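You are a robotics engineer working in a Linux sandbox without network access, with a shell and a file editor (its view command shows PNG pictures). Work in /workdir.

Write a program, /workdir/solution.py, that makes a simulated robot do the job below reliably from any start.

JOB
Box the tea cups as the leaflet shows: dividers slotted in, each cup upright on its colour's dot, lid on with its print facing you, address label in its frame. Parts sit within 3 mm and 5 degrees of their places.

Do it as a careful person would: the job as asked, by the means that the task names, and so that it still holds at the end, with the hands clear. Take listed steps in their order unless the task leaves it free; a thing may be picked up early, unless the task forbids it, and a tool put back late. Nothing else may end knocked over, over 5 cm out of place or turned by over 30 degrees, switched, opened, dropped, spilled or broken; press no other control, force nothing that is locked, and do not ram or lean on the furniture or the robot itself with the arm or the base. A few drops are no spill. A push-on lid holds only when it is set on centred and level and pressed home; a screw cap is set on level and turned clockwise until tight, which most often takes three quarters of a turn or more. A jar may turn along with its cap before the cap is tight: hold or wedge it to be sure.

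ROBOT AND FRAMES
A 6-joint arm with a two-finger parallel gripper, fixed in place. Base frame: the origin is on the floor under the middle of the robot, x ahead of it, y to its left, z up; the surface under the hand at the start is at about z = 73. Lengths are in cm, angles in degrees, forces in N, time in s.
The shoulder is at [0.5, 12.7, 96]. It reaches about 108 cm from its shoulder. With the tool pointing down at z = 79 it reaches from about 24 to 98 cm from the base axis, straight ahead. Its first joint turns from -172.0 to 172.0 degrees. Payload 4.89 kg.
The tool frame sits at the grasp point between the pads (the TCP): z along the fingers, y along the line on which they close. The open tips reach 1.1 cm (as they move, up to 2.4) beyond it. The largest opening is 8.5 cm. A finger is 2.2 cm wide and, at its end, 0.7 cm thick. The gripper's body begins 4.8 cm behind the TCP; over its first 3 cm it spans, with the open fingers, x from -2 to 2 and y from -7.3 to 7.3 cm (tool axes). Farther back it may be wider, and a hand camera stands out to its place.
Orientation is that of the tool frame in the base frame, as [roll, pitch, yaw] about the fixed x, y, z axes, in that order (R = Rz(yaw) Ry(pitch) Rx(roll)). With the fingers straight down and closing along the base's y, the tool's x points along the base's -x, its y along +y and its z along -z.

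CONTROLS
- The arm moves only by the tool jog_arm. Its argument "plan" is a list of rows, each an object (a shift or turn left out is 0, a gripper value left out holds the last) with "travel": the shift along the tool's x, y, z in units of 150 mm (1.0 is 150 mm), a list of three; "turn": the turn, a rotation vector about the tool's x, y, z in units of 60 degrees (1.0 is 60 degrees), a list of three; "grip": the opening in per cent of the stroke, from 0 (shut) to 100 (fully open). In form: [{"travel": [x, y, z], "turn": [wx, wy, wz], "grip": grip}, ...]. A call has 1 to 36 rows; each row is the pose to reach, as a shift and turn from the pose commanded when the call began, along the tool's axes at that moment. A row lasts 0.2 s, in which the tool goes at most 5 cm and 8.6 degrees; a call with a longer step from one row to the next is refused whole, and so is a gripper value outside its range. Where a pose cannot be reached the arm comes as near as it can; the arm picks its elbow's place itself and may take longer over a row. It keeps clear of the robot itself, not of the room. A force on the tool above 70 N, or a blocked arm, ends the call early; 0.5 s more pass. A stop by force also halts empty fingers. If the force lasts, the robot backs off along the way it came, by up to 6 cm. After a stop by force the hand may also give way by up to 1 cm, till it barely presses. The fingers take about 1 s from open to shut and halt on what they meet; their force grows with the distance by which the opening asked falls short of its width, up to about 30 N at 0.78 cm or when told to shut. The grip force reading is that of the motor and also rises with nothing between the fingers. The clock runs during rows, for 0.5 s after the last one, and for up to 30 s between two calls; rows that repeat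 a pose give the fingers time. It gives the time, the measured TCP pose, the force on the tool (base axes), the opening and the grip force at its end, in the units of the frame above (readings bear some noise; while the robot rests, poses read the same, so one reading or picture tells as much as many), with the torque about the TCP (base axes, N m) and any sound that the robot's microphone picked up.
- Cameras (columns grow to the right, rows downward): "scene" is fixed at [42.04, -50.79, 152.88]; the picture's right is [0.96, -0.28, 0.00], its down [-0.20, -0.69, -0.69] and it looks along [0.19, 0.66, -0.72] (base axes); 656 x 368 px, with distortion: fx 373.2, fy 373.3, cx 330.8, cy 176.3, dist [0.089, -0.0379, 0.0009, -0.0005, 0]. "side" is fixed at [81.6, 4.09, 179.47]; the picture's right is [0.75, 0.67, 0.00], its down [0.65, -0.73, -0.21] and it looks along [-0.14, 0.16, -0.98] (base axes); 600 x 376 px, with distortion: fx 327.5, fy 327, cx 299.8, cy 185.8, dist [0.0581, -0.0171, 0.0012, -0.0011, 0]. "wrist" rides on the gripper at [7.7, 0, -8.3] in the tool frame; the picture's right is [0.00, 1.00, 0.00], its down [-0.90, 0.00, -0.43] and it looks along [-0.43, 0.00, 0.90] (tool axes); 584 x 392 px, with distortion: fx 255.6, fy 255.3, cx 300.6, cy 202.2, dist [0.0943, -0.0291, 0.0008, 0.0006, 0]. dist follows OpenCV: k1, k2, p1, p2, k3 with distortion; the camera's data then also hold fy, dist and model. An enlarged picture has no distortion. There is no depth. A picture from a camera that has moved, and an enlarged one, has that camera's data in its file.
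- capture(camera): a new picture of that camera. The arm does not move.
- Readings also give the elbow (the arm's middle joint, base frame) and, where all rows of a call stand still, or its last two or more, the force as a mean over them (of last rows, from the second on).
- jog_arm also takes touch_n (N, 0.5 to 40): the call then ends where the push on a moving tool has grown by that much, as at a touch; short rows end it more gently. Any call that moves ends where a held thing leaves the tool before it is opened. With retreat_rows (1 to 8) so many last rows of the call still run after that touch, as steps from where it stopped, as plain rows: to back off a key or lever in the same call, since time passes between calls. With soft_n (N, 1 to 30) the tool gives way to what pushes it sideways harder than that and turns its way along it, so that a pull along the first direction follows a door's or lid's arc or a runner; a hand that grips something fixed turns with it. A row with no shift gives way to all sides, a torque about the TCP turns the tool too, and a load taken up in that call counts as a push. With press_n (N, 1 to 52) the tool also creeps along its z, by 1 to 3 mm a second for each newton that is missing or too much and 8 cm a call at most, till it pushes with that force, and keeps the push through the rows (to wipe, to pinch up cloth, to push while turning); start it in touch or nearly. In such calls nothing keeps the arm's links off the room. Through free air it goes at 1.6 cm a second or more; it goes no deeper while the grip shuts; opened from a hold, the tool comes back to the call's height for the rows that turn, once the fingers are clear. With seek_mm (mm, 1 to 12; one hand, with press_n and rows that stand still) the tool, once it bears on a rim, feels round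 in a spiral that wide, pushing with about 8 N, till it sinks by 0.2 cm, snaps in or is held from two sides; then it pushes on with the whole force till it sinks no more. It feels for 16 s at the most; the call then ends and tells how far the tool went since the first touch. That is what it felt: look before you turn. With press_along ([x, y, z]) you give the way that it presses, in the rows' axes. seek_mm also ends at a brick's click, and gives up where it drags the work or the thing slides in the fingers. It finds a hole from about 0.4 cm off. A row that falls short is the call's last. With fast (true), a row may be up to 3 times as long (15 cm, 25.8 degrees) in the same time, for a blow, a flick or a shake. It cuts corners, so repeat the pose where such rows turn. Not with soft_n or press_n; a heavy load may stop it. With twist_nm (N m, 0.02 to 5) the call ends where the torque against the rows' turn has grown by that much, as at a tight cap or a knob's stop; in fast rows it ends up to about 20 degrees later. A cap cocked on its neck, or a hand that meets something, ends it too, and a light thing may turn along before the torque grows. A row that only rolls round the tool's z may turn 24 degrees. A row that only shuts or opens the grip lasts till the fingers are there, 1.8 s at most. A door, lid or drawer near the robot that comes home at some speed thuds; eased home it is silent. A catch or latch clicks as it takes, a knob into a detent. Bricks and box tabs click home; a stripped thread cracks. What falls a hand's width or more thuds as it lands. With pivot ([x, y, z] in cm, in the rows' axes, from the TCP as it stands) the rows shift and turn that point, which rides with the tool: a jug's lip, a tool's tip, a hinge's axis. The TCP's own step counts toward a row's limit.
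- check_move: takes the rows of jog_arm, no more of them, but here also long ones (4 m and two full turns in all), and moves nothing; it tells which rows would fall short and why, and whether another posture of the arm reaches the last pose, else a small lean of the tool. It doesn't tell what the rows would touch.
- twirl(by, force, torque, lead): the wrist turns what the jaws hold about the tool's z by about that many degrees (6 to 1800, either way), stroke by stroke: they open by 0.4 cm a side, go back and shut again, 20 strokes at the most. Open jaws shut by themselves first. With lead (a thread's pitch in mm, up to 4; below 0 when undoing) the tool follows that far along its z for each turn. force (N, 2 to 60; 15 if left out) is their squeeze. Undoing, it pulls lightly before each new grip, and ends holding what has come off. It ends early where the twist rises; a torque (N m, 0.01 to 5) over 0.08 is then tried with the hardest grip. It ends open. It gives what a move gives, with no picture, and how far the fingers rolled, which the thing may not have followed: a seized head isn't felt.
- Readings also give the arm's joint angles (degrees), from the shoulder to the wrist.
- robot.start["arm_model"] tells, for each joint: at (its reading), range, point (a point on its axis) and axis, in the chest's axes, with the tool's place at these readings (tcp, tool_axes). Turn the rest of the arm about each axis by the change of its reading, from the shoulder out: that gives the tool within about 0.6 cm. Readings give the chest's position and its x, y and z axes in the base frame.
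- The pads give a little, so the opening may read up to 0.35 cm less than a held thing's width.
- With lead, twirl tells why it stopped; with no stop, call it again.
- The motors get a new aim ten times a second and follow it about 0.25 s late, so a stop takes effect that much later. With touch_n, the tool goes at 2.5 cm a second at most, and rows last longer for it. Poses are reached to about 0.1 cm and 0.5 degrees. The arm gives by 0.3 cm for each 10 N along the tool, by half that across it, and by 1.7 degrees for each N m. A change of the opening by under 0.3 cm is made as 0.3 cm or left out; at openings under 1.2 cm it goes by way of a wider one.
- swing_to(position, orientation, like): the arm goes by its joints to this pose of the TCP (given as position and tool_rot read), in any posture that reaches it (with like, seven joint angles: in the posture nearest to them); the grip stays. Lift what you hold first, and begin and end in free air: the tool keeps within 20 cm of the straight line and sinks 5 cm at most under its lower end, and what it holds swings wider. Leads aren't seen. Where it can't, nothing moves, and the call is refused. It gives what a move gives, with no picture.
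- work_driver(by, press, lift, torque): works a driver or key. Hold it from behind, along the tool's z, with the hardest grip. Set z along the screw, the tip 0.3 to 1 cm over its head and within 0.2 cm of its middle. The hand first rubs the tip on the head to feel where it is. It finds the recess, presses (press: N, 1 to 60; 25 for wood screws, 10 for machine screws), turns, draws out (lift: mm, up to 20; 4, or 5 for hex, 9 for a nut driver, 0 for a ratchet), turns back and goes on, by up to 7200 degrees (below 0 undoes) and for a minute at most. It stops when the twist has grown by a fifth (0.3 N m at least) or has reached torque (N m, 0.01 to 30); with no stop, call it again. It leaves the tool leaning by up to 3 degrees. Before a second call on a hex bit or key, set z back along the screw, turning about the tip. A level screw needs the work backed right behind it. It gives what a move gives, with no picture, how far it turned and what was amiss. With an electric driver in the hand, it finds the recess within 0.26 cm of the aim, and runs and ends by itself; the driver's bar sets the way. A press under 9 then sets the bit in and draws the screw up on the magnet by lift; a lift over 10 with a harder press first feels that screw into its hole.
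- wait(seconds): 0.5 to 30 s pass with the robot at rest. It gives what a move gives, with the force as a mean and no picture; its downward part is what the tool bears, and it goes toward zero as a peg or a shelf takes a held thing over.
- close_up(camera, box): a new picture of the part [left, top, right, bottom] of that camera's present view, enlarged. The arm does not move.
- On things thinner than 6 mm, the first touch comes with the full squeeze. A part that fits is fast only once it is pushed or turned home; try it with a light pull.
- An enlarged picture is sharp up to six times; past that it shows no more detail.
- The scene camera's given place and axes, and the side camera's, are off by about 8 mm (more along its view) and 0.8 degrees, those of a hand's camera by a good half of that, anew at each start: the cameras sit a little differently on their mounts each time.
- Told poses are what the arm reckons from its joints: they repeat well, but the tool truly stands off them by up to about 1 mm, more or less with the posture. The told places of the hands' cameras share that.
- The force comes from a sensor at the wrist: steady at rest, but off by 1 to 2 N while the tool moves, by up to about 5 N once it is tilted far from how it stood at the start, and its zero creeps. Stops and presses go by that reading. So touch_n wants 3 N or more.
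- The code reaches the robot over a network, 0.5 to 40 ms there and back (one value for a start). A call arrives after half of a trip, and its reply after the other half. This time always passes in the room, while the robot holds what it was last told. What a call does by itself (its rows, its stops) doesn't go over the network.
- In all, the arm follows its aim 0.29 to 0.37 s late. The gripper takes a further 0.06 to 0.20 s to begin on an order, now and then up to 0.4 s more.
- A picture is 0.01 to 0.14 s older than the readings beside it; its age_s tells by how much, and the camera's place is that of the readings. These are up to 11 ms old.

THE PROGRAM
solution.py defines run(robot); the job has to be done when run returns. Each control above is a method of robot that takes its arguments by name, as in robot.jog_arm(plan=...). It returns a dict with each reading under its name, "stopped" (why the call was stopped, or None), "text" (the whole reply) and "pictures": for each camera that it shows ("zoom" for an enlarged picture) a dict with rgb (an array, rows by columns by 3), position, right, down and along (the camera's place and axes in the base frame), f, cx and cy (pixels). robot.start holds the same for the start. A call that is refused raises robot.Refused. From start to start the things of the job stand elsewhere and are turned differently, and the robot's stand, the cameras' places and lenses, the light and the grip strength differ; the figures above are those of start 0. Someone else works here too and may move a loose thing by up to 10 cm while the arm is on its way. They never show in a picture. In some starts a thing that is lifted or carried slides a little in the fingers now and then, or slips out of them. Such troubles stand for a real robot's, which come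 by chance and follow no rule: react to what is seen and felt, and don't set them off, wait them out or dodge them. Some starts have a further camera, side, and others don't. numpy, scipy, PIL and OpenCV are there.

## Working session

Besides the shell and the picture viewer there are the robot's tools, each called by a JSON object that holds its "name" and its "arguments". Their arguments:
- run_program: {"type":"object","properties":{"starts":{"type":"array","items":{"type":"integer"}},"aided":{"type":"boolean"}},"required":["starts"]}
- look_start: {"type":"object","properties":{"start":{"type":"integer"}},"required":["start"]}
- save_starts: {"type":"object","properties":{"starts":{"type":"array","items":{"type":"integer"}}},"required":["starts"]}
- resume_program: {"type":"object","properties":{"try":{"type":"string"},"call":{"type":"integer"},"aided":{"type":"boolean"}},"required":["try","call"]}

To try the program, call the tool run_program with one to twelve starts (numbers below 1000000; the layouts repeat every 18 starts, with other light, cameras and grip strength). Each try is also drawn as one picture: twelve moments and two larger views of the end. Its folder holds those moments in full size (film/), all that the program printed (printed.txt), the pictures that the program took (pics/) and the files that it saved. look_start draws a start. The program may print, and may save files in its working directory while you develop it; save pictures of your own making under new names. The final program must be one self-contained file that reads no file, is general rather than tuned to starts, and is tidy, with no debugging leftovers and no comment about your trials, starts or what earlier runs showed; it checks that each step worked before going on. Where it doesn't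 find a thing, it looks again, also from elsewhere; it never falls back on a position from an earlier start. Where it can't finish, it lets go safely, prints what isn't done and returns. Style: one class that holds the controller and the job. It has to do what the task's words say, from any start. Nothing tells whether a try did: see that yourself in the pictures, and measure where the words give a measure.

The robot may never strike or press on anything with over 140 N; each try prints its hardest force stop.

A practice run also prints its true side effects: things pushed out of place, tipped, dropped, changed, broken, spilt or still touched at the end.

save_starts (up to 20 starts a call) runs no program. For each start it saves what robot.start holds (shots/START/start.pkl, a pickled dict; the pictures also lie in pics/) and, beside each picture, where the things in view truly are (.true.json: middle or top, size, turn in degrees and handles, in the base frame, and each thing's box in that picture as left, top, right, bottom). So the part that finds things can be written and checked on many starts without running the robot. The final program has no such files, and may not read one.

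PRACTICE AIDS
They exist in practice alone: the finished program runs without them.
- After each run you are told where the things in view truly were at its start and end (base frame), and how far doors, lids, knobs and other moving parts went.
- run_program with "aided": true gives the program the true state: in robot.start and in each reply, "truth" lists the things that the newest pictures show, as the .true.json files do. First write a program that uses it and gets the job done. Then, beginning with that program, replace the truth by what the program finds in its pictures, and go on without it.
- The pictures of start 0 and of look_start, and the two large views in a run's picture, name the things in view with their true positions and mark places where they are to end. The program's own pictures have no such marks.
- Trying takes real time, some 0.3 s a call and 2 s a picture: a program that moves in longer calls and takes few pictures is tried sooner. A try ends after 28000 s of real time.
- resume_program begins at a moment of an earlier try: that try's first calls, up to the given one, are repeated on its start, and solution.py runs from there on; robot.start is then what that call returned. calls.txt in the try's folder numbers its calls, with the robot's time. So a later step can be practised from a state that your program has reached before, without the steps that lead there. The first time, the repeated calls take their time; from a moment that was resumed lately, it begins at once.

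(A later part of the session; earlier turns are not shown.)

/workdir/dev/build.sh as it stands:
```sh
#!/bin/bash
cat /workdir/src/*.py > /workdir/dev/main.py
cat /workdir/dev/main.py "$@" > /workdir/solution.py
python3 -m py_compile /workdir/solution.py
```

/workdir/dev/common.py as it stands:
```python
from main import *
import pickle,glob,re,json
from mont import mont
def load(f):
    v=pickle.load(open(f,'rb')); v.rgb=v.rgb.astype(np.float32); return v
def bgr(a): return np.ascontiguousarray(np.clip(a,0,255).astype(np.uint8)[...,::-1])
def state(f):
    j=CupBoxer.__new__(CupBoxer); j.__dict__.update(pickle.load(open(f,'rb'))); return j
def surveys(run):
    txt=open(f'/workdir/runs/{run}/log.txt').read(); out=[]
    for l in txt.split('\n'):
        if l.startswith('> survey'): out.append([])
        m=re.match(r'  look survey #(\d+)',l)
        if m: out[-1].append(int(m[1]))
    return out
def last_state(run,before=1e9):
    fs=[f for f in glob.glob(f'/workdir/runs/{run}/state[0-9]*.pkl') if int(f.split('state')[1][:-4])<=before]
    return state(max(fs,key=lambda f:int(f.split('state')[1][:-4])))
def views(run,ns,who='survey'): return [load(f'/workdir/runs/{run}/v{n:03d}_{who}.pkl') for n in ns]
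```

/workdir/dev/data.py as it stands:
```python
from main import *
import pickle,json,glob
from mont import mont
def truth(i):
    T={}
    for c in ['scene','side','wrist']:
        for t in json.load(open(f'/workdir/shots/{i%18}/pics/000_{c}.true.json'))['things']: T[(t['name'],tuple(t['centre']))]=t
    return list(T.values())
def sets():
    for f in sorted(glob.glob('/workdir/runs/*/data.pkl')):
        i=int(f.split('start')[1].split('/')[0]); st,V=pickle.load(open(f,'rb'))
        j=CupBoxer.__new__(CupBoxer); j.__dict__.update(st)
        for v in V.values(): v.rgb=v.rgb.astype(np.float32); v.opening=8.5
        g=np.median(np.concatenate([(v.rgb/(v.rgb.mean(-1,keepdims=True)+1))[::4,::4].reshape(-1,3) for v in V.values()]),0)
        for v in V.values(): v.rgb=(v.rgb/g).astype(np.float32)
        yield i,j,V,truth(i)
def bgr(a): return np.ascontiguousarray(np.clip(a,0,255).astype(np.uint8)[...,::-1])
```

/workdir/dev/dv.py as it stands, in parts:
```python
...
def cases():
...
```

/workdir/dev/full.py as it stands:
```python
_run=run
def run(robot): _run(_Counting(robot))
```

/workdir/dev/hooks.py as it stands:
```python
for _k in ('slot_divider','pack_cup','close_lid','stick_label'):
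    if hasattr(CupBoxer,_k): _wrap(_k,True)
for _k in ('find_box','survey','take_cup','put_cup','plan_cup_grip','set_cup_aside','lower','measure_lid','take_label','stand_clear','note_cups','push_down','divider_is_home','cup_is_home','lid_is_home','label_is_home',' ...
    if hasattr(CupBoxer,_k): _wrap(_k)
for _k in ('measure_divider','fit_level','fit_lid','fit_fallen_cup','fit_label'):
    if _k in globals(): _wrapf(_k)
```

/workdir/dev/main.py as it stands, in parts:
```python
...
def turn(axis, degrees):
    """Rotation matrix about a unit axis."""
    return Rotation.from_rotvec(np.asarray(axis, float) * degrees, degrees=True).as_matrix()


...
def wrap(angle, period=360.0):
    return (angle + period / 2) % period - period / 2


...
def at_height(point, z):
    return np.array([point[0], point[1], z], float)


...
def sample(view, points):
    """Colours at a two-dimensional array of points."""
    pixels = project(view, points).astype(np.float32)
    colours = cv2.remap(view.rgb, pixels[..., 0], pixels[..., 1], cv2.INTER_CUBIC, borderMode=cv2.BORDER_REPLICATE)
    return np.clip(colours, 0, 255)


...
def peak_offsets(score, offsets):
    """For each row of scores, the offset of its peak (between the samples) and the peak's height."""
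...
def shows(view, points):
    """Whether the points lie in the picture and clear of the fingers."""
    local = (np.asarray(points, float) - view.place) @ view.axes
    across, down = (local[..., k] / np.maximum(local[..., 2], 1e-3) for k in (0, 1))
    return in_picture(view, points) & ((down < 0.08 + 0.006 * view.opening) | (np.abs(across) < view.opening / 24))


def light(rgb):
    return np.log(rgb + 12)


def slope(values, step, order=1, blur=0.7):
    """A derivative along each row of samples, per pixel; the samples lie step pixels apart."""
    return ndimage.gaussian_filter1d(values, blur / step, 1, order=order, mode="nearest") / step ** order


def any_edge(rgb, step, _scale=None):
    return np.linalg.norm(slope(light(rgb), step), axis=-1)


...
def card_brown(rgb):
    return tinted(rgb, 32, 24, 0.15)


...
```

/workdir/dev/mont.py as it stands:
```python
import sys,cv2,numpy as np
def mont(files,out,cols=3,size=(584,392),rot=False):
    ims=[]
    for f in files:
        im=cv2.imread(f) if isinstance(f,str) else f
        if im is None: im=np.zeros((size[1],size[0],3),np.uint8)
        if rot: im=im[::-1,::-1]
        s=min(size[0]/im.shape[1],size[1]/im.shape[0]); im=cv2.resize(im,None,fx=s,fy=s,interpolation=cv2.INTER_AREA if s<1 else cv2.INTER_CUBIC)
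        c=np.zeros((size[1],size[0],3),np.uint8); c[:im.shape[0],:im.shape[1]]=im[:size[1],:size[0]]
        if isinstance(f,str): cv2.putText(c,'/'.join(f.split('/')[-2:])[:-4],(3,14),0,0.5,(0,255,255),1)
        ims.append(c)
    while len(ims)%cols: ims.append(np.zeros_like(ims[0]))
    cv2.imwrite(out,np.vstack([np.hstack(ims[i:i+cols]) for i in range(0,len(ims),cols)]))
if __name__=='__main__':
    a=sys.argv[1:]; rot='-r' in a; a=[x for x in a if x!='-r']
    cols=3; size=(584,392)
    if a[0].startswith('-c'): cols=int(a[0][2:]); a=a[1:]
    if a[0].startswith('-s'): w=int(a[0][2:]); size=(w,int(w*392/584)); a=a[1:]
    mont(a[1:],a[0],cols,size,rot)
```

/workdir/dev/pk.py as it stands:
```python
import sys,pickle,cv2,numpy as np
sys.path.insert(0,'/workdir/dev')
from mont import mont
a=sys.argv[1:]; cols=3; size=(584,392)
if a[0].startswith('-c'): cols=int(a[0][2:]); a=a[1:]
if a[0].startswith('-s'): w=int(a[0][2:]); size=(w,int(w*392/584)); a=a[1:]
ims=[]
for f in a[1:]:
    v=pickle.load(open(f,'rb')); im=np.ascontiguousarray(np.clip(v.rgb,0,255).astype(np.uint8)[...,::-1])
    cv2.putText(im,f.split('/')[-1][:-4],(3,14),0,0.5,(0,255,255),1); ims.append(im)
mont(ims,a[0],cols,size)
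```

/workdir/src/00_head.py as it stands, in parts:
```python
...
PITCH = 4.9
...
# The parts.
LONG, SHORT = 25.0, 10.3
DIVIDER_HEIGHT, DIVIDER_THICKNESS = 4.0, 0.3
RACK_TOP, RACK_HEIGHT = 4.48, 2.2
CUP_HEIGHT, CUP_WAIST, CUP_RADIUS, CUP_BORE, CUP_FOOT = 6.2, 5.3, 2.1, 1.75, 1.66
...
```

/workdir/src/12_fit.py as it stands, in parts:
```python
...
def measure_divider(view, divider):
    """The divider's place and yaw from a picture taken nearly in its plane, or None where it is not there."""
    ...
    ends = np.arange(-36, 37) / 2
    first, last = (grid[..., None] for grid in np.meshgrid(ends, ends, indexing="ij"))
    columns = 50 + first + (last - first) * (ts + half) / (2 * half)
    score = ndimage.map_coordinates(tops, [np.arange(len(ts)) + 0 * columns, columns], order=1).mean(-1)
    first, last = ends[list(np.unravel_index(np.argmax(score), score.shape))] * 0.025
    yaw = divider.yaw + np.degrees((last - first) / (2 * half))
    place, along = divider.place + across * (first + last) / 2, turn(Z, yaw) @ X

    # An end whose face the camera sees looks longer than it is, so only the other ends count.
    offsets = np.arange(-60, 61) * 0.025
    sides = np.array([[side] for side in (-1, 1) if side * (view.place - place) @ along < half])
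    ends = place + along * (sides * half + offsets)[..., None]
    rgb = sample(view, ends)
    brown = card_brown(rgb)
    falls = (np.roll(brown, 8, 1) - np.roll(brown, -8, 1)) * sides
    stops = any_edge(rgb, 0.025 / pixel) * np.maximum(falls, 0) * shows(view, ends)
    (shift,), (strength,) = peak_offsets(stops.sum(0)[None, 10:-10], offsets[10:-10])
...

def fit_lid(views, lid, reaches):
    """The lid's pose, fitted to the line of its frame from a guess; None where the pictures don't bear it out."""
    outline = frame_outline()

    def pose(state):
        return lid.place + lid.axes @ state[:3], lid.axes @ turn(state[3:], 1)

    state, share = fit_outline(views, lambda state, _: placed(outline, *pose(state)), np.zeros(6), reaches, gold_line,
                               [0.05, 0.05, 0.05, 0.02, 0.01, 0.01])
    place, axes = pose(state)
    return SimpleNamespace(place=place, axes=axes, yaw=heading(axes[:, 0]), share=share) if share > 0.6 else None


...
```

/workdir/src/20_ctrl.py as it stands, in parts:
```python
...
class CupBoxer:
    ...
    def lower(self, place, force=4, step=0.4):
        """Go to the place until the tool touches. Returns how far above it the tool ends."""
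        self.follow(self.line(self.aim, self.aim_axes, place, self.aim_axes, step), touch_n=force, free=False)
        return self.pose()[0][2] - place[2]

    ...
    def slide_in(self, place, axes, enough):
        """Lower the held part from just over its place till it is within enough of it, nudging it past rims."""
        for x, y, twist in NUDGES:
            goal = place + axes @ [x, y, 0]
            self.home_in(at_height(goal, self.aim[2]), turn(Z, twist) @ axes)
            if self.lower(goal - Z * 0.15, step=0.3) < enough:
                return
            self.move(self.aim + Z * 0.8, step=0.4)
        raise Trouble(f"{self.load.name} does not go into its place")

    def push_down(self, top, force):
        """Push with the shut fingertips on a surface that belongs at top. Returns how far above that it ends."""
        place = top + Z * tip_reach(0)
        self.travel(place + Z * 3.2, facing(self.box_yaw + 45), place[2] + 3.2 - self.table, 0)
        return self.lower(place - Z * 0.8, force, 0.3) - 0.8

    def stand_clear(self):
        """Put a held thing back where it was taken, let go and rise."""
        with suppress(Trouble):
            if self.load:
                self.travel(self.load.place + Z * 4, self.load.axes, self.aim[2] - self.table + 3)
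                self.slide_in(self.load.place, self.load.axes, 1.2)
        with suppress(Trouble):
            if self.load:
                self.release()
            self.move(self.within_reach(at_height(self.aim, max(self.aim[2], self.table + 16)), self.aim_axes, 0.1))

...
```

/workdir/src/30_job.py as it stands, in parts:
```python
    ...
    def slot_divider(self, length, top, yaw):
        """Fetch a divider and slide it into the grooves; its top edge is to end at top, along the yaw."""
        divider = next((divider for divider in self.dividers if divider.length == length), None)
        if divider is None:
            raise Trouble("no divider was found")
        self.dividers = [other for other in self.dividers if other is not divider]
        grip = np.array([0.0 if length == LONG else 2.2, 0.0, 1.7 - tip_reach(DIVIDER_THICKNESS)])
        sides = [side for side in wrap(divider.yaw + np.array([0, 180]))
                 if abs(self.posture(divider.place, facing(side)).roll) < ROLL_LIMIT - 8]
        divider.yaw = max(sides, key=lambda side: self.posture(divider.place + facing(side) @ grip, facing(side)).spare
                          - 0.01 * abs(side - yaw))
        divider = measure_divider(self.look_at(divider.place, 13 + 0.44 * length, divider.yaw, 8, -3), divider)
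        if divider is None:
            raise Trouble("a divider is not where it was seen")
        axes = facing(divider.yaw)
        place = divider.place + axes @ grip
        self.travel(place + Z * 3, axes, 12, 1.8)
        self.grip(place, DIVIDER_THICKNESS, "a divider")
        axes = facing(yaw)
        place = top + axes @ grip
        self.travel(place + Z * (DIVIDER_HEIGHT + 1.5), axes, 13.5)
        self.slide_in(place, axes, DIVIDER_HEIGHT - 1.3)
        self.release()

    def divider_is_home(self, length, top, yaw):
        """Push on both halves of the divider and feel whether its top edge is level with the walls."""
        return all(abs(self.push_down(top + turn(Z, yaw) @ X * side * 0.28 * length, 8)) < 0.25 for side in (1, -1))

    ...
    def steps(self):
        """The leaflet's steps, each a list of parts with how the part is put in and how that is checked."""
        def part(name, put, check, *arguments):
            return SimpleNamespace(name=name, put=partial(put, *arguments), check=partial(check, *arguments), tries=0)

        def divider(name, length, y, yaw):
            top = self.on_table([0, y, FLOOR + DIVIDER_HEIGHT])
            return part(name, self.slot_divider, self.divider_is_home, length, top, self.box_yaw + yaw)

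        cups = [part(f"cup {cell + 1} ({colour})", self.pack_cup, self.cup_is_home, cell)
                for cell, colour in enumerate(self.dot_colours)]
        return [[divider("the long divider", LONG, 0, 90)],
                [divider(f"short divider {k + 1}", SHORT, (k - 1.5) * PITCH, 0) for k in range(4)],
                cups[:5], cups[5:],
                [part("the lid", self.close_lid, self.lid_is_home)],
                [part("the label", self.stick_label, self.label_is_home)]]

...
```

```bash
cd /workdir && awk '/> slot_divider/{n++} n==2' runs/037_start34/log.txt | cut -c1-200 | head -50; echo ------; awk '/> slot_divider/{n++} n==1' runs/037_start36/log.txt | grep -v "^   <" | cut -c1-175 | grep -v "^    #.* t [0-9.]* [23]  " | head -70
```

```text
> slot_divider 10.30 [72.56, 4.61, 78.18] 0.02 #52
    #53 t 102.6 24  [67.47, -12.24, 84.49] [-179.9, -7.6, 89.8] F [-1.5, 0.2, 0.9] M [-0.05, -0.21, -0.02] o 8.47 0.1 
  look slot_divider #54
  = measure_divider {place=[67.58, -12.11, 77.36] yaw=-90.00 length=10.30 score=1.32 strength=0.56}
    #55 t 104.4 5  [67.47, -9.86, 81.09] [-180.0, 0.2, 89.8] F [-0.3, 1.4, 0.4] M [-0.2, -0.06, 0.02] o 1.75 0.0 
> lower [67.58, -9.91, 78.07] #55
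    #56 t 106.5 7 {'touch_n': 5} [67.49, -9.85, 78.09] [-180.0, 0.2, 89.8] F [-0.1, 0.4, 1.3] M [-0.07, -0.03, 0.01] o 1.75 0.0 
< lower 0.02
    #57 t 108.4 3  [67.49, -9.85, 78.09] [180.0, 0.2, 89.9] F [0.2, 0.74, 1.33] M [-0.13, 0.0, 0.01] o 0.29 23.9 
    #58 t 114.8 31  [70.31, 4.59, 84.84] [-179.7, 0.0, 179.7] F [-0.4, 1.8, 0.4] M [-0.26, -0.07, 0.02] o 0.0 23.4 stopped in row 30: the held thing left the tool; the commanded pose is now the measur
    #59 t 116.1 3  [70.32, 4.59, 84.84] [-179.7, 0.0, 179.7] F [-0.67, 1.76, 0.61] M [-0.23, -0.07, 0.02] o 0.0 23.1 
!! slot_divider a divider slipped out of the fingers
> stand_clear #59
    #60 t 118.0 6  [70.31, 4.59, 88.85] [-179.7, 0.1, 179.7] F [0.0, 0.9, -0.6] M [-0.15, -0.01, 0.0] o 0.0 23.4 
> divider_is_home 10.30 [72.56, 4.61, 78.18] 0.02 #60
> push_down [75.45, 4.61, 78.18] 8 #60
    #61 t 120.0 7  [75.48, 4.63, 83.79] [-180.0, 0.0, -134.9] F [-0.2, 0.3, 0.5] M [-0.05, -0.03, 0.02] o 0.0 23.1 
> lower [75.45, 4.61, 79.77] 8 0.30 #61
    #62 t 123.3 14 {'touch_n': 8} [75.46, 4.63, 80.81] [-180.0, 0.0, -135.0] F [-1.9, 1.5, 2.8] M [-0.22, -0.22, 0.02] o 0.0 19.3 stopped in row 14: the force on the tool changed by as much as was ask
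< lower 1.04
< push_down 0.24
> push_down [69.68, 4.61, 78.18] 8 #62
    #63 t 124.8 4  [69.75, 4.58, 83.71] [-180.0, 0.0, -135.0] F [-0.3, 1.0, 1.6] M [-0.12, -0.05, 0.01] o 0.0 23.5 
> lower [69.68, 4.61, 79.77] 8 0.30 #63
    #64 t 128.1 14 {'touch_n': 8} [69.71, 4.58, 80.82] [-180.0, 0.0, -135.0] F [-1.1, 1.4, 2.5] M [-0.18, -0.13, 0.03] o 0.0 18.5 stopped in row 14: the force on the tool changed by as much as was ask
< lower 1.05
< push_down 0.25
< divider_is_home True
------
> slot_divider 25.00 [72.53, 12.02, 78.24] 89.98 #36
    #37 t 63.5 16  [55.12, 16.05, 90.7] [-180.0, -8.2, -90.1] F [0.1, -0.6, 0.0] M [0.1, 0.01, 0.0] o 8.53 0.1 
  look slot_divider #38
  = measure_divider {place=[55.01, 18.34, 77.42] yaw=90.00 length=25.00 score=1.25 strength=0.33}
    #39 t 65.2 5  [55.01, 18.37, 81.16] [-179.9, -0.1, -90.2] F [0.4, -0.7, -0.5] M [0.11, 0.05, 0.0] o 1.81 0.0 
> lower [55.01, 18.34, 78.14] #39
    #40 t 67.3 7 {'touch_n': 5} [55.04, 18.38, 78.15] [-179.9, -0.1, -90.2] F [0.4, -0.4, -0.5] M [0.06, 0.05, 0.0] o 1.81 0.1 
< lower 0.01
    #42 t 76.0 31  [72.53, 12.03, 84.46] [-179.9, -0.1, -90.2] F [0.4, -0.7, 0.1] M [0.1, 0.05, -0.01] o 0.28 27.9 
> slide_in [72.53, 12.02, 78.96] R[-180.0, 0.0, -90.0] 2.70 #42
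> lower [72.53, 12.02, 78.81] #45
    #46 t 81.3 19 {'touch_n': 4} [72.55, 12.03, 82.85] [179.8, 0.1, -89.8] F [0.2, -0.1, -0.6] M [-0.03, 0.02, -0.01] o 0.28 27.3 stopped in row 7: the force on the tool chang
< lower 4.04
> lower [72.43, 12.02, 78.81] #50
    #51 t 87.7 17 {'touch_n': 4} [72.46, 12.11, 82.49] [179.8, 0.1, -89.8] F [0.6, -0.5, -0.5] M [0.07, 0.04, -0.04] o 0.28 28.0 stopped in row 7: the force on the tool change
< lower 3.68
> lower [72.63, 12.02, 78.81] #55
    #56 t 93.4 15 {'touch_n': 4} [72.61, 12.07, 83.0] [-179.7, 0.0, -89.8] F [0.1, -0.6, -0.4] M [0.09, 0.03, -0.02] o 0.28 27.7 stopped in row 3: the force on the tool change
< lower 4.19
> lower [72.53, 11.88, 78.81] #60
    #61 t 99.9 17 {'touch_n': 4} [72.53, 11.86, 82.41] [-180.0, 0.2, -89.9] F [-0.2, -0.7, -0.5] M [0.11, -0.03, 0.0] o 0.28 28.1 stopped in row 7: the force on the tool chang
< lower 3.60
> lower [72.53, 12.16, 78.81] #65
    #66 t 105.7 15 {'touch_n': 4} [72.53, 12.08, 82.75] [179.9, 0.1, -90.3] F [0.2, -1.5, 0.6] M [0.06, -0.05, 0.0] o 0.28 28.2 stopped in row 4: the force on the tool changed
< lower 3.94
> lower [72.53, 12.02, 78.81] #70
    #71 t 112.2 16 {'touch_n': 4} [72.55, 12.07, 82.17] [-179.6, -0.7, -89.5] F [0.8, -0.3, -0.6] M [0.04, 0.11, -0.02] o 0.28 27.3 stopped in row 7: the force on the tool cha
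< lower 3.36
> lower [72.53, 12.02, 78.81] #75
    #76 t 118.5 14 {'touch_n': 4} [72.55, 12.07, 82.03] [-180.0, 0.0, -90.6] F [0.1, -0.3, -0.6] M [0.03, 0.0, -0.01] o 0.28 28.0 stopped in row 6: the force on the tool chang
< lower 3.22
> lower [72.43, 11.88, 78.81] #80
    #81 t 124.6 14 {'touch_n': 4} [72.44, 11.84, 81.84] [179.9, -0.1, -90.1] F [0.6, -0.2, -0.4] M [-0.02, 0.08, -0.01] o 0.28 27.9 stopped in row 6: the force on the tool cha
< lower 3.03
> lower [72.63, 12.16, 78.81] #83
    #84 t 128.6 13 {'touch_n': 4} [72.6, 12.11, 81.81] [179.9, -0.1, -90.1] F [0.4, -0.6, 0.3] M [0.04, 0.05, 0.0] o 0.28 28.1 stopped in row 5: the force on the tool changed 
< lower 3.00
> lower [72.43, 12.16, 78.81] #86
    #87 t 132.6 13 {'touch_n': 4} [72.45, 12.17, 81.76] [-179.8, 0.0, -90.1] F [0.4, -1.2, 0.0] M [0.17, 0.07, -0.01] o 0.28 28.0 stopped in row 6: the force on the tool chang
< lower 2.95
> lower [72.63, 11.88, 78.81] #91
    #92 t 138.7 13 {'touch_n': 4} [72.68, 11.87, 81.7] [-179.8, -0.1, -90.1] F [0.8, -0.6, 0.3] M [0.04, 0.11, -0.01] o 0.28 28.3 stopped in row 5: the force on the tool chang
< lower 2.89
> lower [72.33, 12.02, 78.81] #96
    #97 t 145.1 13 {'touch_n': 4} [72.4, 12.02, 81.23] [179.9, -0.5, -90.1] F [1.0, -0.2, -0.6] M [0.02, 0.14, -0.02] o 0.28 27.6 stopped in row 7: the force on the tool chang
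< lower 2.42
    #99 t 148.1 4  [72.4, 11.96, 85.73] [179.5, -0.3, -90.1] F [0.1, -0.6, -0.8] M [0.1, 0.01, -0.02] o 1.6 0.0 
> divider_is_home 25.00 [72.53, 12.02, 78.24] 89.98 #99
> push_down [72.53, 19.02, 78.24] 8 #99
    #100 t 150.2 7  [72.46, 19.02, 83.88] [179.6, 0.1, -135.0] F [0.3, -0.7, 0.0] M [0.1, 0.03, -0.01] o 0.0 26.7 
> lower [72.53, 19.02, 79.84] 8 0.30 #100
    #101 t 153.2 14 {'touch_n': 8} [72.6, 19.01, 81.41] [179.6, 0.1, -134.9] F [0.5, -0.2, 1.9] M [0.1, 0.07, -0.02] o 0.0 26.2 stopped in row 12: the force on the tool change
< lower 1.57
< push_down 0.77
< divider_is_home False
> survey #101
    #102 t 157.2 17  [58.68, -18.05, 105.98] [180.0, -8.0, -179.8] F [0.1, -0.2, -0.2] M [0.05, 0.02, -0.03] o 8.48 0.0 
  look survey #103
    #104 t 159.4 7  [58.66, 1.99, 106.07] [180.0, -8.0, -179.7] F [0.2, -0.3, -0.3] M [0.06, 0.02, -0.01] o 8.48 0.0 
  look survey #105
    #106 t 161.5 7  [58.76, 22.01, 106.13] [-179.9, -8.0, -179.7] F [0.2, -0.5, -0.1] M [0.08, 0.0, -0.02] o 8.48 0.1 
  look survey #107
    #108 t 163.6 7  [58.73, 42.04, 106.19] [179.9, -7.8, 179.8] F [0.0, -0.2, -0.6] M [0.04, 0.01, 0.0] o 8.48 0.1 
  look survey #109
    #110 t 165.7 7  [77.98, 40.6, 106.04] [179.8, -3.2, 179.8] F [0.2, -0.8, 0.1] M [0.12, 0.04, -0.02] o 8.48 0.1 
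  look survey #111
    #112 t 167.8 7  [82.81, 21.96, 106.16] [179.8, -7.8, 179.9] F [0.8, 0.1, -0.4] M [0.01, 0.15, 0.0] o 8.48 0.0 
  look survey #113
    #114 t 170.0 7  [82.75, 1.96, 106.12] [179.8, -7.8, 179.9] F [0.0, -0.2, 0.1] M [0.01, 0.02, -0.01] o 8.48 0.0 
  look survey #115
```

View /workdir/runs/037_start36/film.png

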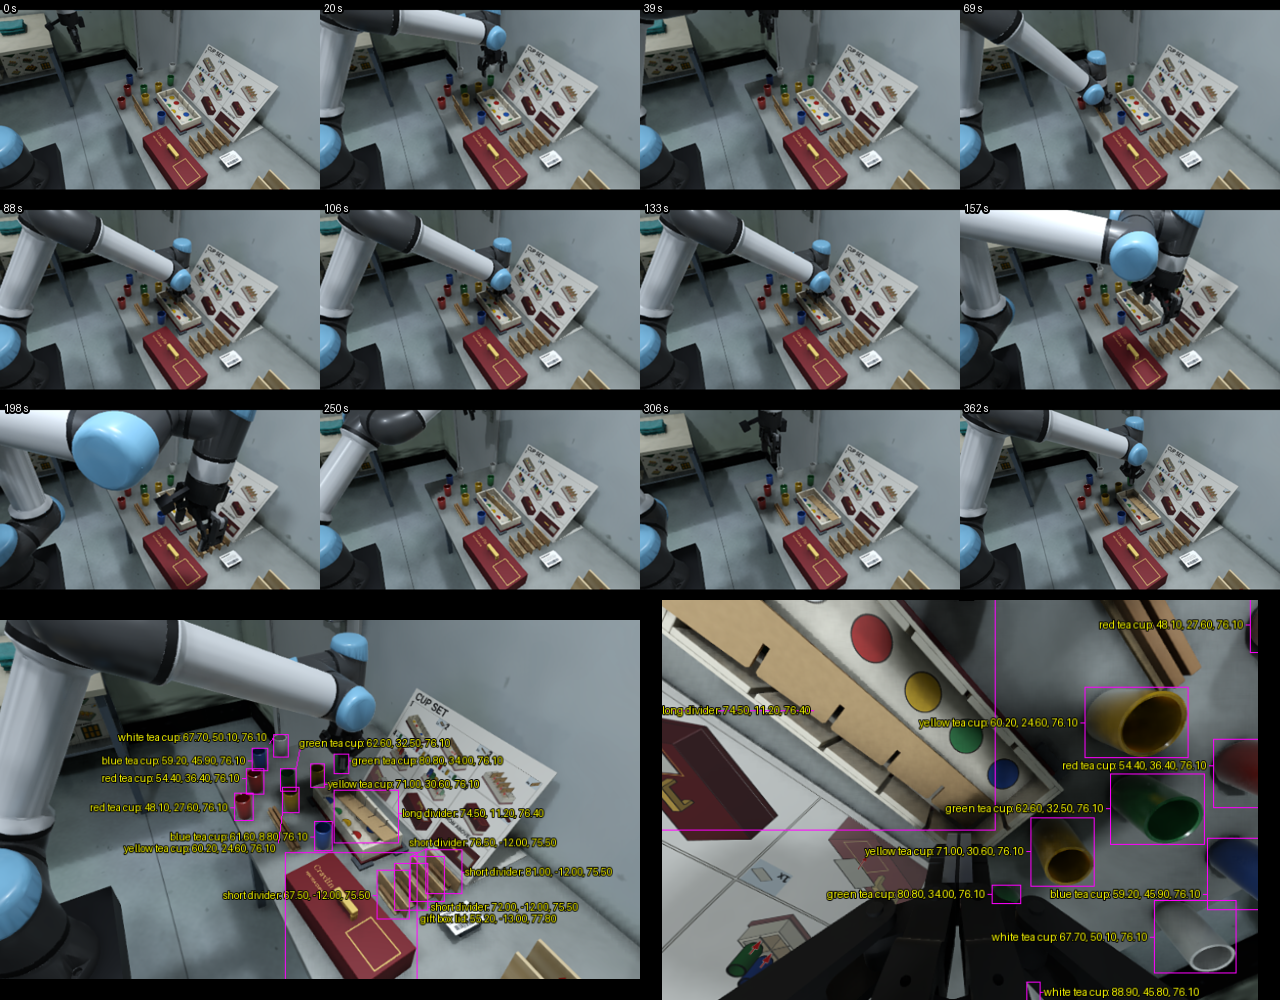

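```bash
cd /workdir && grep -h "slipped\|shifted" runs/0[23]*/printed.txt | sed 's/#[0-9]* //; s/ \(red\|blue\|green\|white\|yellow\) / /' | sort | uniq -c; grep -c . runs/0[23]*/log.txt | wc -l; for f in runs/0[23]*/log.txt; do grep -B3 "^!! slot_divider a divider slipped" $f | grep "left the tool" | sed "s|^|${f:5:11}|" | cut -c1-190; done; ls runs/037_start34/*.pkl | head -30 | tr '\n' ' '; python3 dev/pk.py -c3 -s584 v/m.png runs/037_start36/v038_slot_divider.pkl $(ls runs/037_start34/v*cup_is_home.pkl | head -2)
```

```text
     10 !! put_cup a cup slipped out of the fingers
      3 !! slot_divider a divider slipped out of the fingers
44
022_start0/    #78 t 130.3 30  [67.61, -9.73, 82.09] [180.0, 0.2, 90.3] F [0.6, 0.6, -0.9] M [-0.07, 0.08, -0.01] o 0.0 23.6 stopped in row 5: the held thing left the tool; the commanded pos
037_start34    #58 t 114.8 31  [70.31, 4.59, 84.84] [-179.7, 0.0, 179.7] F [-0.4, 1.8, 0.4] M [-0.26, -0.07, 0.02] o 0.0 23.4 stopped in row 30: the held thing left the tool; the commanded p
037_start41    #42 t 69.9 31  [50.0, 33.0, 83.38] [-179.9, -0.2, -89.7] F [0.5, -0.2, -0.2] M [0.03, 0.09, 0.01] o 0.0 26.2 stopped in row 6: the held thing left the tool; the commanded pose
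runs/037_start34/state102.pkl runs/037_start34/state117.pkl runs/037_start34/state130.pkl runs/037_start34/state168.pkl runs/037_start34/state181.pkl runs/037_start34/state195.pkl runs/037_start34/state209.pkl runs/037_start34/state261.pkl runs/037_start34/state299.pkl runs/037_start34/state351.pkl runs/037_start34/state36.pkl runs/037_start34/state52.pkl runs/037_start34/state64.pkl runs/037_start34/state80.pkl runs/037_start34/v022_survey.pkl runs/037_start34/v024_survey.pkl runs/037_start34/v026_survey.pkl runs/037_start34/v028_survey.pkl runs/037_start34/v030_survey.pkl runs/037_start34/v032_survey.pkl runs/037_start34/v034_survey.pkl runs/037_start34/v036_survey.pkl runs/037_start34/v038_slot_divider.pkl runs/037_start34/v054_slot_divider.pkl runs/037_start34/v066_slot_divider.pkl runs/037_start34/v082_slot_divider.pkl runs/037_start34/v104_slot_divider.pkl runs/037_start34/v119_take_cup.pkl runs/037_start34/v121_take_cup.pkl runs/037_start34/v130_cup_is_home.pkl 
```

View /workdir/v/m.png

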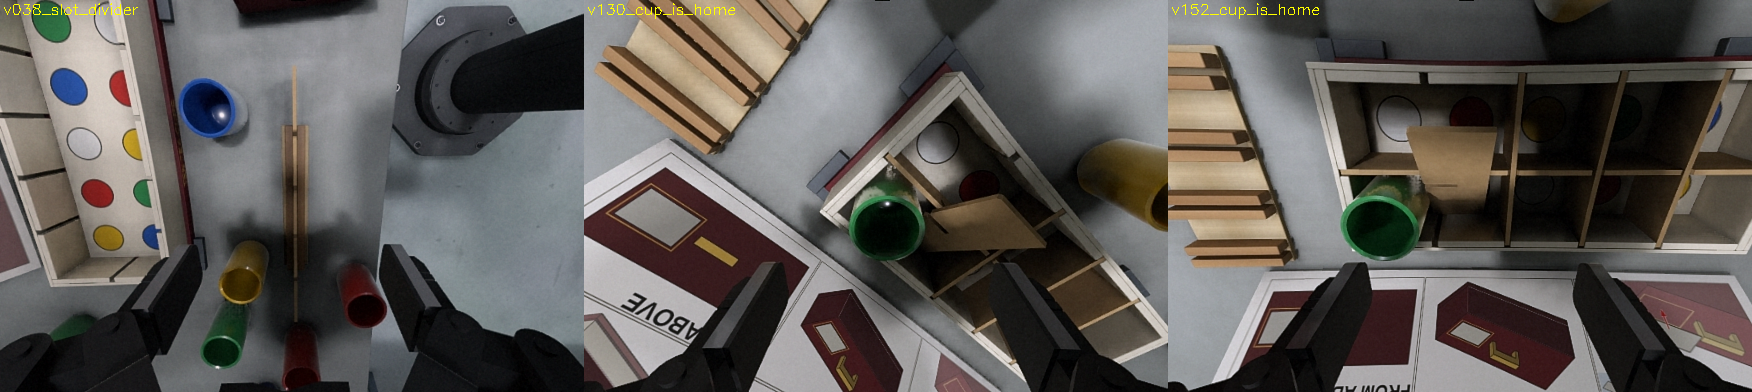

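```bash
cd /workdir && python3 - <<'E'
import re,glob
for f in sorted(glob.glob('runs/03[37]*/log.txt')):
    out=[];cur=None;kind=''
    for l in open(f):
        if l.startswith('> slot_divider'): kind='L' if '25.00' in l else 's'
        if l.startswith('> close_lid'): kind='lid'
        if l.startswith('> slide_in'): cur=[]; out.append((kind,cur))
        elif l.startswith('< lower') and cur is not None: cur.append(l.split()[2])
        elif l.startswith(('> ','!!')) and not l.startswith('> lower'): cur=None
    print(f[9:16],' | '.join(k+' '+','.join(c[:7])+('..%d'%len(c) if len(c)>7 else '') for k,c in out[:8]))
E
```

```text
start18 L 0.07 | s 3.98,4.00,0.01 | s 1.75 | s 0.05 | s 0.03 | lid 4.28,4.24,4.29,4.32,0.26,3.49
start19 L 0.13 | s 0.02 | s 0.02 | s 0.03 | s 0.06 | lid 0.24,3.50
start20 L 0.07 | s 1.72 | s 3.81,1.82 | s 0.04 | s 3.98,3.95,3.96,3.87,3.85,4.03,4.00..15 | s 0.13 | s 3.93,3.91,3.86,3.84,3.77,3.70,3.66..15 | s 0.18
start21 L -0.03 | s 0.04 | s 3.79,4.04,0.03 | s 0.09 | s 0.10 | lid 0.27,3.50
start22 L 0.06 | s 3.99,4.44,4.46,3.93,4.45,4.50,4.29..11 | s 4.04,3.98,3.93,3.92,3.99,3.98,3.97..15 | s 0.14 | s 1.67 | s 0.46 | s 1.74 | lid 0.28,3.50
start23 L 0.04 | s 1.67 | s 0.03 | s 0.07 | s -0.04
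start24 L -0.02 | s 3.71,4.00,1.78 | s 0.06 | s 3.83,3.99,3.89,0.04 | s 0.05 | lid 4.20,4.27,4.25,4.34,4.39,4.30,4.27..11
start25 L 0.02 | s 0.02 | s 0.02 | s 0.02 | s -0.01 | lid 0.26,3.50
start26 L 0.10 | s 3.84,4.05,4.05,3.92,3.92,0.04 | s 0.04 | s 0.03 | s 3.92,0.07 | lid 0.28,3.49
start27 L 0.04 | s 0.06 | s 4.02,4.03,3.97,3.91,3.86,3.86,3.81..15 | s 0.15 | s 0.03 | s 3.97,3.94,3.95,3.82,3.92,3.87,3.87..14 | s 3.87,3.82,0.02 | lid 0.41,3.34
start28 L 0.07 | s 0.01 | s -0.01 | s 0.05 | s -0.02 | lid 0.26,3.50
start29 L -0.00 | s 0.01 | s 0.01 | s 0.08 | s -0.00 | lid 4.25,0.31,3.44
start30 L 3.99,3.93,0.14 | s 0.10 | s 0.04 | s 0.04 | s 1.83 | lid 4.26,4.26,0.34,3.43
start31 L 3.83,2.39 | s 0.04 | s 0.14 | s 0.03 | s 0.01 | lid 0.27,3.46
start32 L 0.08 | s 0.02 | s 1.85 | s 0.04 | s 0.06 | lid 4.27,0.23,3.50
start33 L 0.08 | s 0.08 | s 0.08 | s 0.03 | s 0.02 | lid 0.23,3.49
start34 L 0.07 | s 1.80 | s 3.88,2.07 | s 0.03 | s 0.27 | s 0.18 | s 0.17 | s 0.12
start35 L -0.01 | s 0.00 | s 0.00 | s 0.00 | s 0.02 | lid 0.35,3.43
start36 L 4.04,3.68,4.19,3.60,3.94,3.36,3.22..12
start37 L 3.90,0.79 | s 1.73 | s 0.01 | s 3.76,3.90,3.37,3.94,0.52 | s 0.07 | lid 0.33,3.45
start38 L 0.04 | s 3.88,4.41,3.87,3.88,0.46 | s 0.26 | s 1.99 | s 0.29 | s 0.17 | lid 0.29,3.50
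start39 L 0.05 | s 0.05 | s 0.04 | s 0.03 | s -0.01 | lid 0.28,3.46
start40 L 0.02 | s 3.91,3.89,4.06,4.59,2.61 | s 1.79 | s 3.96,4.08,0.46 | s 1.69 | lid 4.32,4.29,4.25,4.23,4.17,4.23,4.21..10
start41 L 3.89,0.04 | s 0.02 | s 0.01 | s 0.03 | s 0.02 | lid 4.26,0.24,3.50
```

```bash
cd /workdir/dev && cat > t2.py <<'E'
from dv import *
rows=[];ims=[]
for f,d,t in cases():
    if d.length<20: continue
    view=v=load(f); along,across,_=turn(Z,d.yaw).T; half=12.5
    tp=at_height(t,d.place[2]); place=d.place+along*((tp-d.place)@along)
    pixel = np.linalg.norm(place - view.place) / view.focal[0]
    offsets = np.arange(-60, 61) * 0.025
    sides = np.array([[-1],[1]])
    ends = place + along * (sides * half + offsets)[..., None]
    rgb = sample(view, ends); brown = card_brown(rgb)
    falls = (np.roll(brown, 8, 1) - np.roll(brown, -8, 1)) * sides
    stops = any_edge(rgb, 0.025 / pixel) * np.maximum(falls, 0) * shows(view, ends)
    sh,st=peak_offsets(stops[:,10:-10],offsets[10:-10])
    n=place+along*(np.array([[-7.35],[-2.45],[2.45],[7.35]])+offsets)[...,None]
    ridge=slope(light(sample(view,n)[...,0]),0.025,2,0.15)
    s2,_=peak_offsets(ridge[:,10:-10],offsets[10:-10]); s3,q=peak_offsets(ridge.sum(0)[None,10:-10],offsets[10:-10])
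    rows.append([*sh,*s2,*s3]); print(f[14:26],np.round(rows[-1],2),st.round(2),q.round(1))
    g=place+np.arange(-14,14,0.025)[None,:,None]*along+np.arange(-0.5,0.5,0.025)[:,None,None]*across
    ims.append(bgr(sample(v,g)))
r=np.array(rows); print(r.mean(0).round(2),r.std(0).round(2))
cv2.imwrite('/workdir/v/m.png',np.vstack(ims[-16:]))
E
python3 t2.py; cd ..; for k in divider_is_home; do cat runs/03[37]*/log.txt | awk '/^> divider_is_home/{f=1;s=""} f&&/^< push_down/{s=s" "$3} /^< divider_is_home/{if($3=="True")print s; f=0}' | tr ' ' '\n' | grep . | sort -n | awk '{a[NR]=$1} END{print NR,a[1],a[2],a[int(NR/2)],a[NR-5],a[NR-4],a[NR-3],a[NR-2],a[NR-1],a[NR]}'; done
```

```text
022_start0/v [0.14 0.26 0.08 0.09 0.03 0.1  0.08] [0.1 0.4] [37.4]
022_start11/ [ 0.06  0.13  0.06 -0.11 -0.01 -0.01  0.01] [0.1  0.31] [42.9]
022_start12/ [-0.02  0.07  0.02  0.01 -0.06 -0.03 -0.01] [1.12 0.06] [42.1]
022_start15/ [ 0.06  0.14  0.06 -0.05 -0.07 -0.03 -0.01] [0.09 0.23] [31.1]
022_start5/v [ 0.06  0.08  0.09  0.02 -0.03 -0.    0.01] [0.31 0.08] [37.1]
022_start6/v [ 0.04  0.14  0.04 -0.04 -0.07 -0.02 -0.01] [0.12 0.39] [40.4]
033_start18/ [ 0.05  0.13  0.07  0.02 -0.08 -0.02 -0.  ] [0.12 0.47] [36.]
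033_start19/ [ 0.03  0.06 -0.02 -0.03 -0.16 -0.05 -0.04] [0.14 0.49] [44.7]
033_start20/ [ 0.02  0.06 -0.01 -0.05 -0.11 -0.09 -0.06] [0.09 0.27] [43.2]
033_start21/ [ 0.07  0.19  0.05  0.01 -0.   -0.    0.02] [0.1 0.3] [38.6]
033_start22/ [ 0.04  0.06  0.01 -0.09 -0.08 -0.04 -0.03] [0.09 0.28] [41.]
033_start23/ [ 0.05  0.05  0.01  0.05 -0.09 -0.03 -0.  ] [0.29 0.09] [40.1]
033_start24/ [0.09 0.13 0.06 0.07 0.04 0.02 0.05] [0.08 0.17] [42.3]
033_start25/ [-0.06 -0.06 -0.09 -0.12 -0.2  -0.13 -0.12] [0.1  0.17] [41.1]
033_start26/ [-0.04 -0.19 -0.04 -0.09 -0.1  -0.12 -0.09] [0.1  0.07] [45.4]
033_start27/ [ 0.07  0.12  0.02 -0.12 -0.04 -0.03 -0.01] [0.1  0.22] [31.1]
033_start28/ [ 0.02  0.1  -0.02 -0.15 -0.13 -0.1  -0.1 ] [0.11 0.16] [37.2]
033_start29/ [ 0.04  0.12 -0.   -0.17 -0.08 -0.12 -0.07] [0.1  0.08] [40.5]
037_start30/ [0.06 0.21 0.13 0.06 0.09 0.11 0.1 ] [1.06 0.06] [37.]
037_start31/ [-0.    0.07 -0.04 -0.06 -0.06 -0.13 -0.06] [0.17 0.34] [43.6]
037_start32/ [ 0.    0.05 -0.01 -0.09 -0.05 -0.09 -0.05] [0.09 0.21] [39.8]
037_start33/ [-0.02  0.06 -0.02 -0.07 -0.11 -0.09 -0.07] [0.1  0.17] [40.8]
037_start34/ [-0.03  0.08 -0.07 -0.05 -0.08 -0.12 -0.08] [0.11 0.53] [42.2]
037_start35/ [-0.05 -0.06 -0.06 -0.15 -0.11 -0.11 -0.09] [0.12 0.15] [38.7]
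037_start36/ [ 0.01  0.09  0.02 -0.07 -0.07 -0.07 -0.04] [0.1  1.08] [37.6]
037_start37/ [ 0.02  0.07 -0.01 -0.04 -0.08 -0.1  -0.05] [0.15 0.45] [55.3]
037_start38/ [ 0.03  0.15  0.1  -0.08 -0.05 -0.04 -0.02] [0.1  0.67] [38.2]
037_start39/ [-0.    0.06 -0.01 -0.08 -0.14 -0.08 -0.08] [0.12 0.31] [39.3]
037_start40/ [-0.05  0.02 -0.04 -0.09 -0.12 -0.11 -0.08] [0.11 0.28] [38.6]
037_start41/ [ 0.04  0.03  0.01 -0.01 -0.14 -0.08 -0.06] [0.26 0.1 ] [43.6]
[ 0.02  0.08  0.01 -0.05 -0.07 -0.05 -0.03] [0.05 0.08 0.05 0.07 0.06 0.06 0.05]
228 -0.19 -0.18 -0.13 -0.03 -0.02 -0.02 -0.01 0.24 0.25
```

View /workdir/v/m.png

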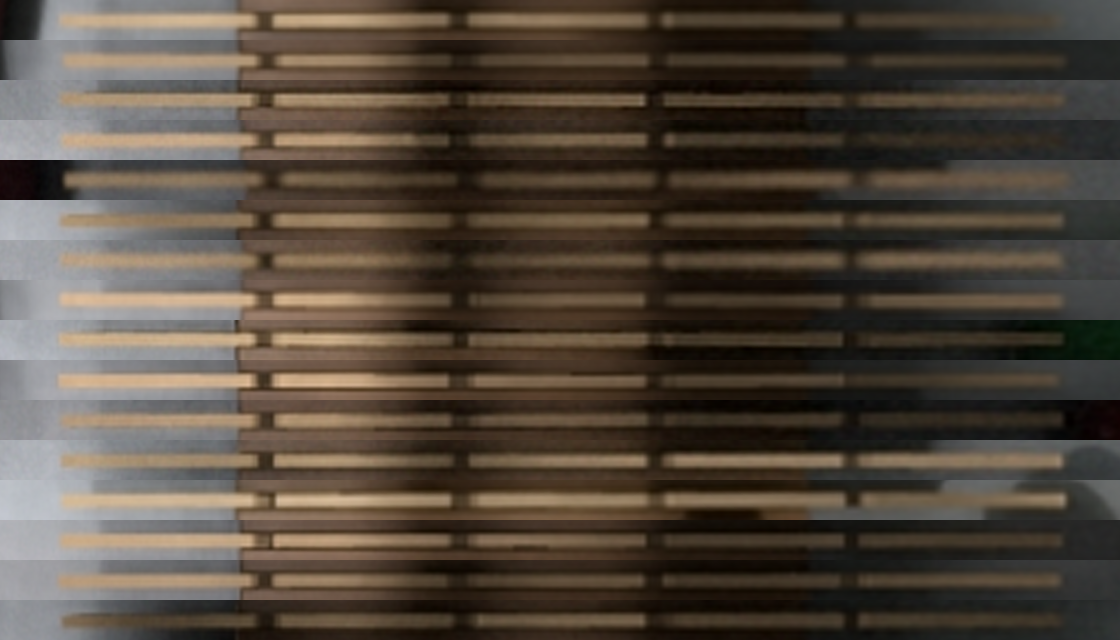

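```bash
cd /workdir && python3 - <<'E'
p='src/12_fit.py'; s=open(p).read()
old=s[s.index("    # An end whose face the camera sees"):s.index('def fit_lid(')]
new='''    # Its place along that line comes from the long one's notches, or from the short one's end away from the camera.
    offsets = np.arange(-60, 61) * 0.025
    rgb = sample(view, place + along * np.add.outer(NOTCHES if divider.length == LONG else [half], offsets)[..., None])
    if divider.length == LONG:
        marks = slope(light(rgb[..., 0]), 0.025, 2, 0.15) / 200
    else:
        brown = card_brown(rgb)
        marks = any_edge(rgb, 0.025 / pixel) * np.maximum(np.roll(brown, 8, 1) - np.roll(brown, -8, 1), 0)
    (shift,), (strength,) = peak_offsets(marks.sum(0)[None, 10:-10], offsets[10:-10])
    if score.max() < 0.4 or strength < 0.04:
        return None
    return SimpleNamespace(place=place + along * shift, yaw=yaw, length=divider.length, score=score.max(), strength=strength)


'''
s=s.replace(old,new); open(p,'w').write(s)
p='src/00_head.py'; s=open(p).read()
s=s.replace("LONG, SHORT = 25.0, 10.3\n","LONG, SHORT = 25.0, 10.3\nNOTCHES = PITCH * np.array([-1.5, -0.5, 0.5, 1.5])\n"); open(p,'w').write(s)
p='src/30_job.py'; s=open(p).read()
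s=s.replace("self.slide_in(place, axes, DIVIDER_HEIGHT - 1.3)","self.slide_in(place, axes, 1.0 if length == LONG else DIVIDER_HEIGHT / 2 + 0.2)")
s=s.replace("return all(abs(self.push_down(top + turn(Z, yaw) @ X * side * 0.28 * length, 8)) < 0.25 for side in (1, -1))",
 "return all(-0.35 < self.push_down(top + turn(Z, yaw) @ X * side * 0.28 * length, 8) < 0.1 for side in (1, -1))")
s=s.replace('''[divider(f"short divider {k + 1}", SHORT, (k - 1.5) * PITCH, 0) for k in range(4)]''','''[divider(f"short divider {k + 1}", SHORT, y, 0) for k, y in enumerate(NOTCHES)]''')
open(p,'w').write(s)
p='src/20_ctrl.py'; s=open(p).read()
s=s.replace("if self.lower(goal - Z * 0.15, step=0.3) < enough:","if self.lower(goal - Z * 0.15, step=0.15) < enough:")
s=s.replace("self.aim[2] - self.table + 3)\n                self.slide_in","self.aim[2] - self.table + 7)\n                self.slide_in")
open(p,'w').write(s)
E
dev/build.sh; cd dev; cat > t2.py <<'E'
from dv import *
rows=[];rng=np.random.default_rng(0)
for f,d,t in cases():
    v=load(f); along,across,_=turn(Z,d.yaw).T
    tp=at_height(t,d.place[2]); d.place=d.place+along*rng.uniform(-.5,.5)+across*rng.uniform(-.1,.1)
    m=measure_divider(v,d)
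    if m is None: print('none',f); continue
    rows.append((d.length,(m.place-tp)@along,(m.place-tp)@across,m.strength,wrap(m.yaw-90,180)))
    if abs(rows[-1][1])>0.15: print(f[14:],np.round(rows[-1],2).tolist())
r=np.array(rows)
for L in (25,10.3):
    q=r[r[:,0]==L]; print(L,len(q),'err',q[:,1].mean().round(3),q[:,1].std().round(3),'across',q[:,2].mean().round(3),q[:,2].std().round(3),'yaw',q[:,4].std().round(2),'str',np.sort(q[:,3])[:6].round(2))
E
python3 t2.py
```

```text
033_start25/v097_slot_divider.pkl [10.3, 0.29, -0.1, 0.24, 0.0]
033_start26/v052_slot_divider.pkl [10.3, 0.17, 0.04, 0.23, -0.21]
033_start29/v052_slot_divider.pkl [10.3, 0.2, 0.01, 0.22, -0.28]
037_start30/v062_slot_divider.pkl [10.3, -0.18, -0.0, 0.07, 0.14]
037_start30/v078_slot_divider.pkl [10.3, -0.22, 0.01, 0.29, 0.14]
037_start30/v111_slot_divider.pkl [10.3, -0.23, -0.02, 0.1, 0.0]
25 30 err -0.032 0.051 across 0.007 0.037 yaw 0.08 str [0.16 0.16 0.18 0.18 0.18 0.19]
10.3 116 err 0.022 0.075 across 0.029 0.042 yaw 0.22 str [0.07 0.07 0.07 0.07 0.08 0.08]
```

```bash
cd /workdir && dev/build.sh dev/log.py dev/full.py
```

```text
(no output)
```

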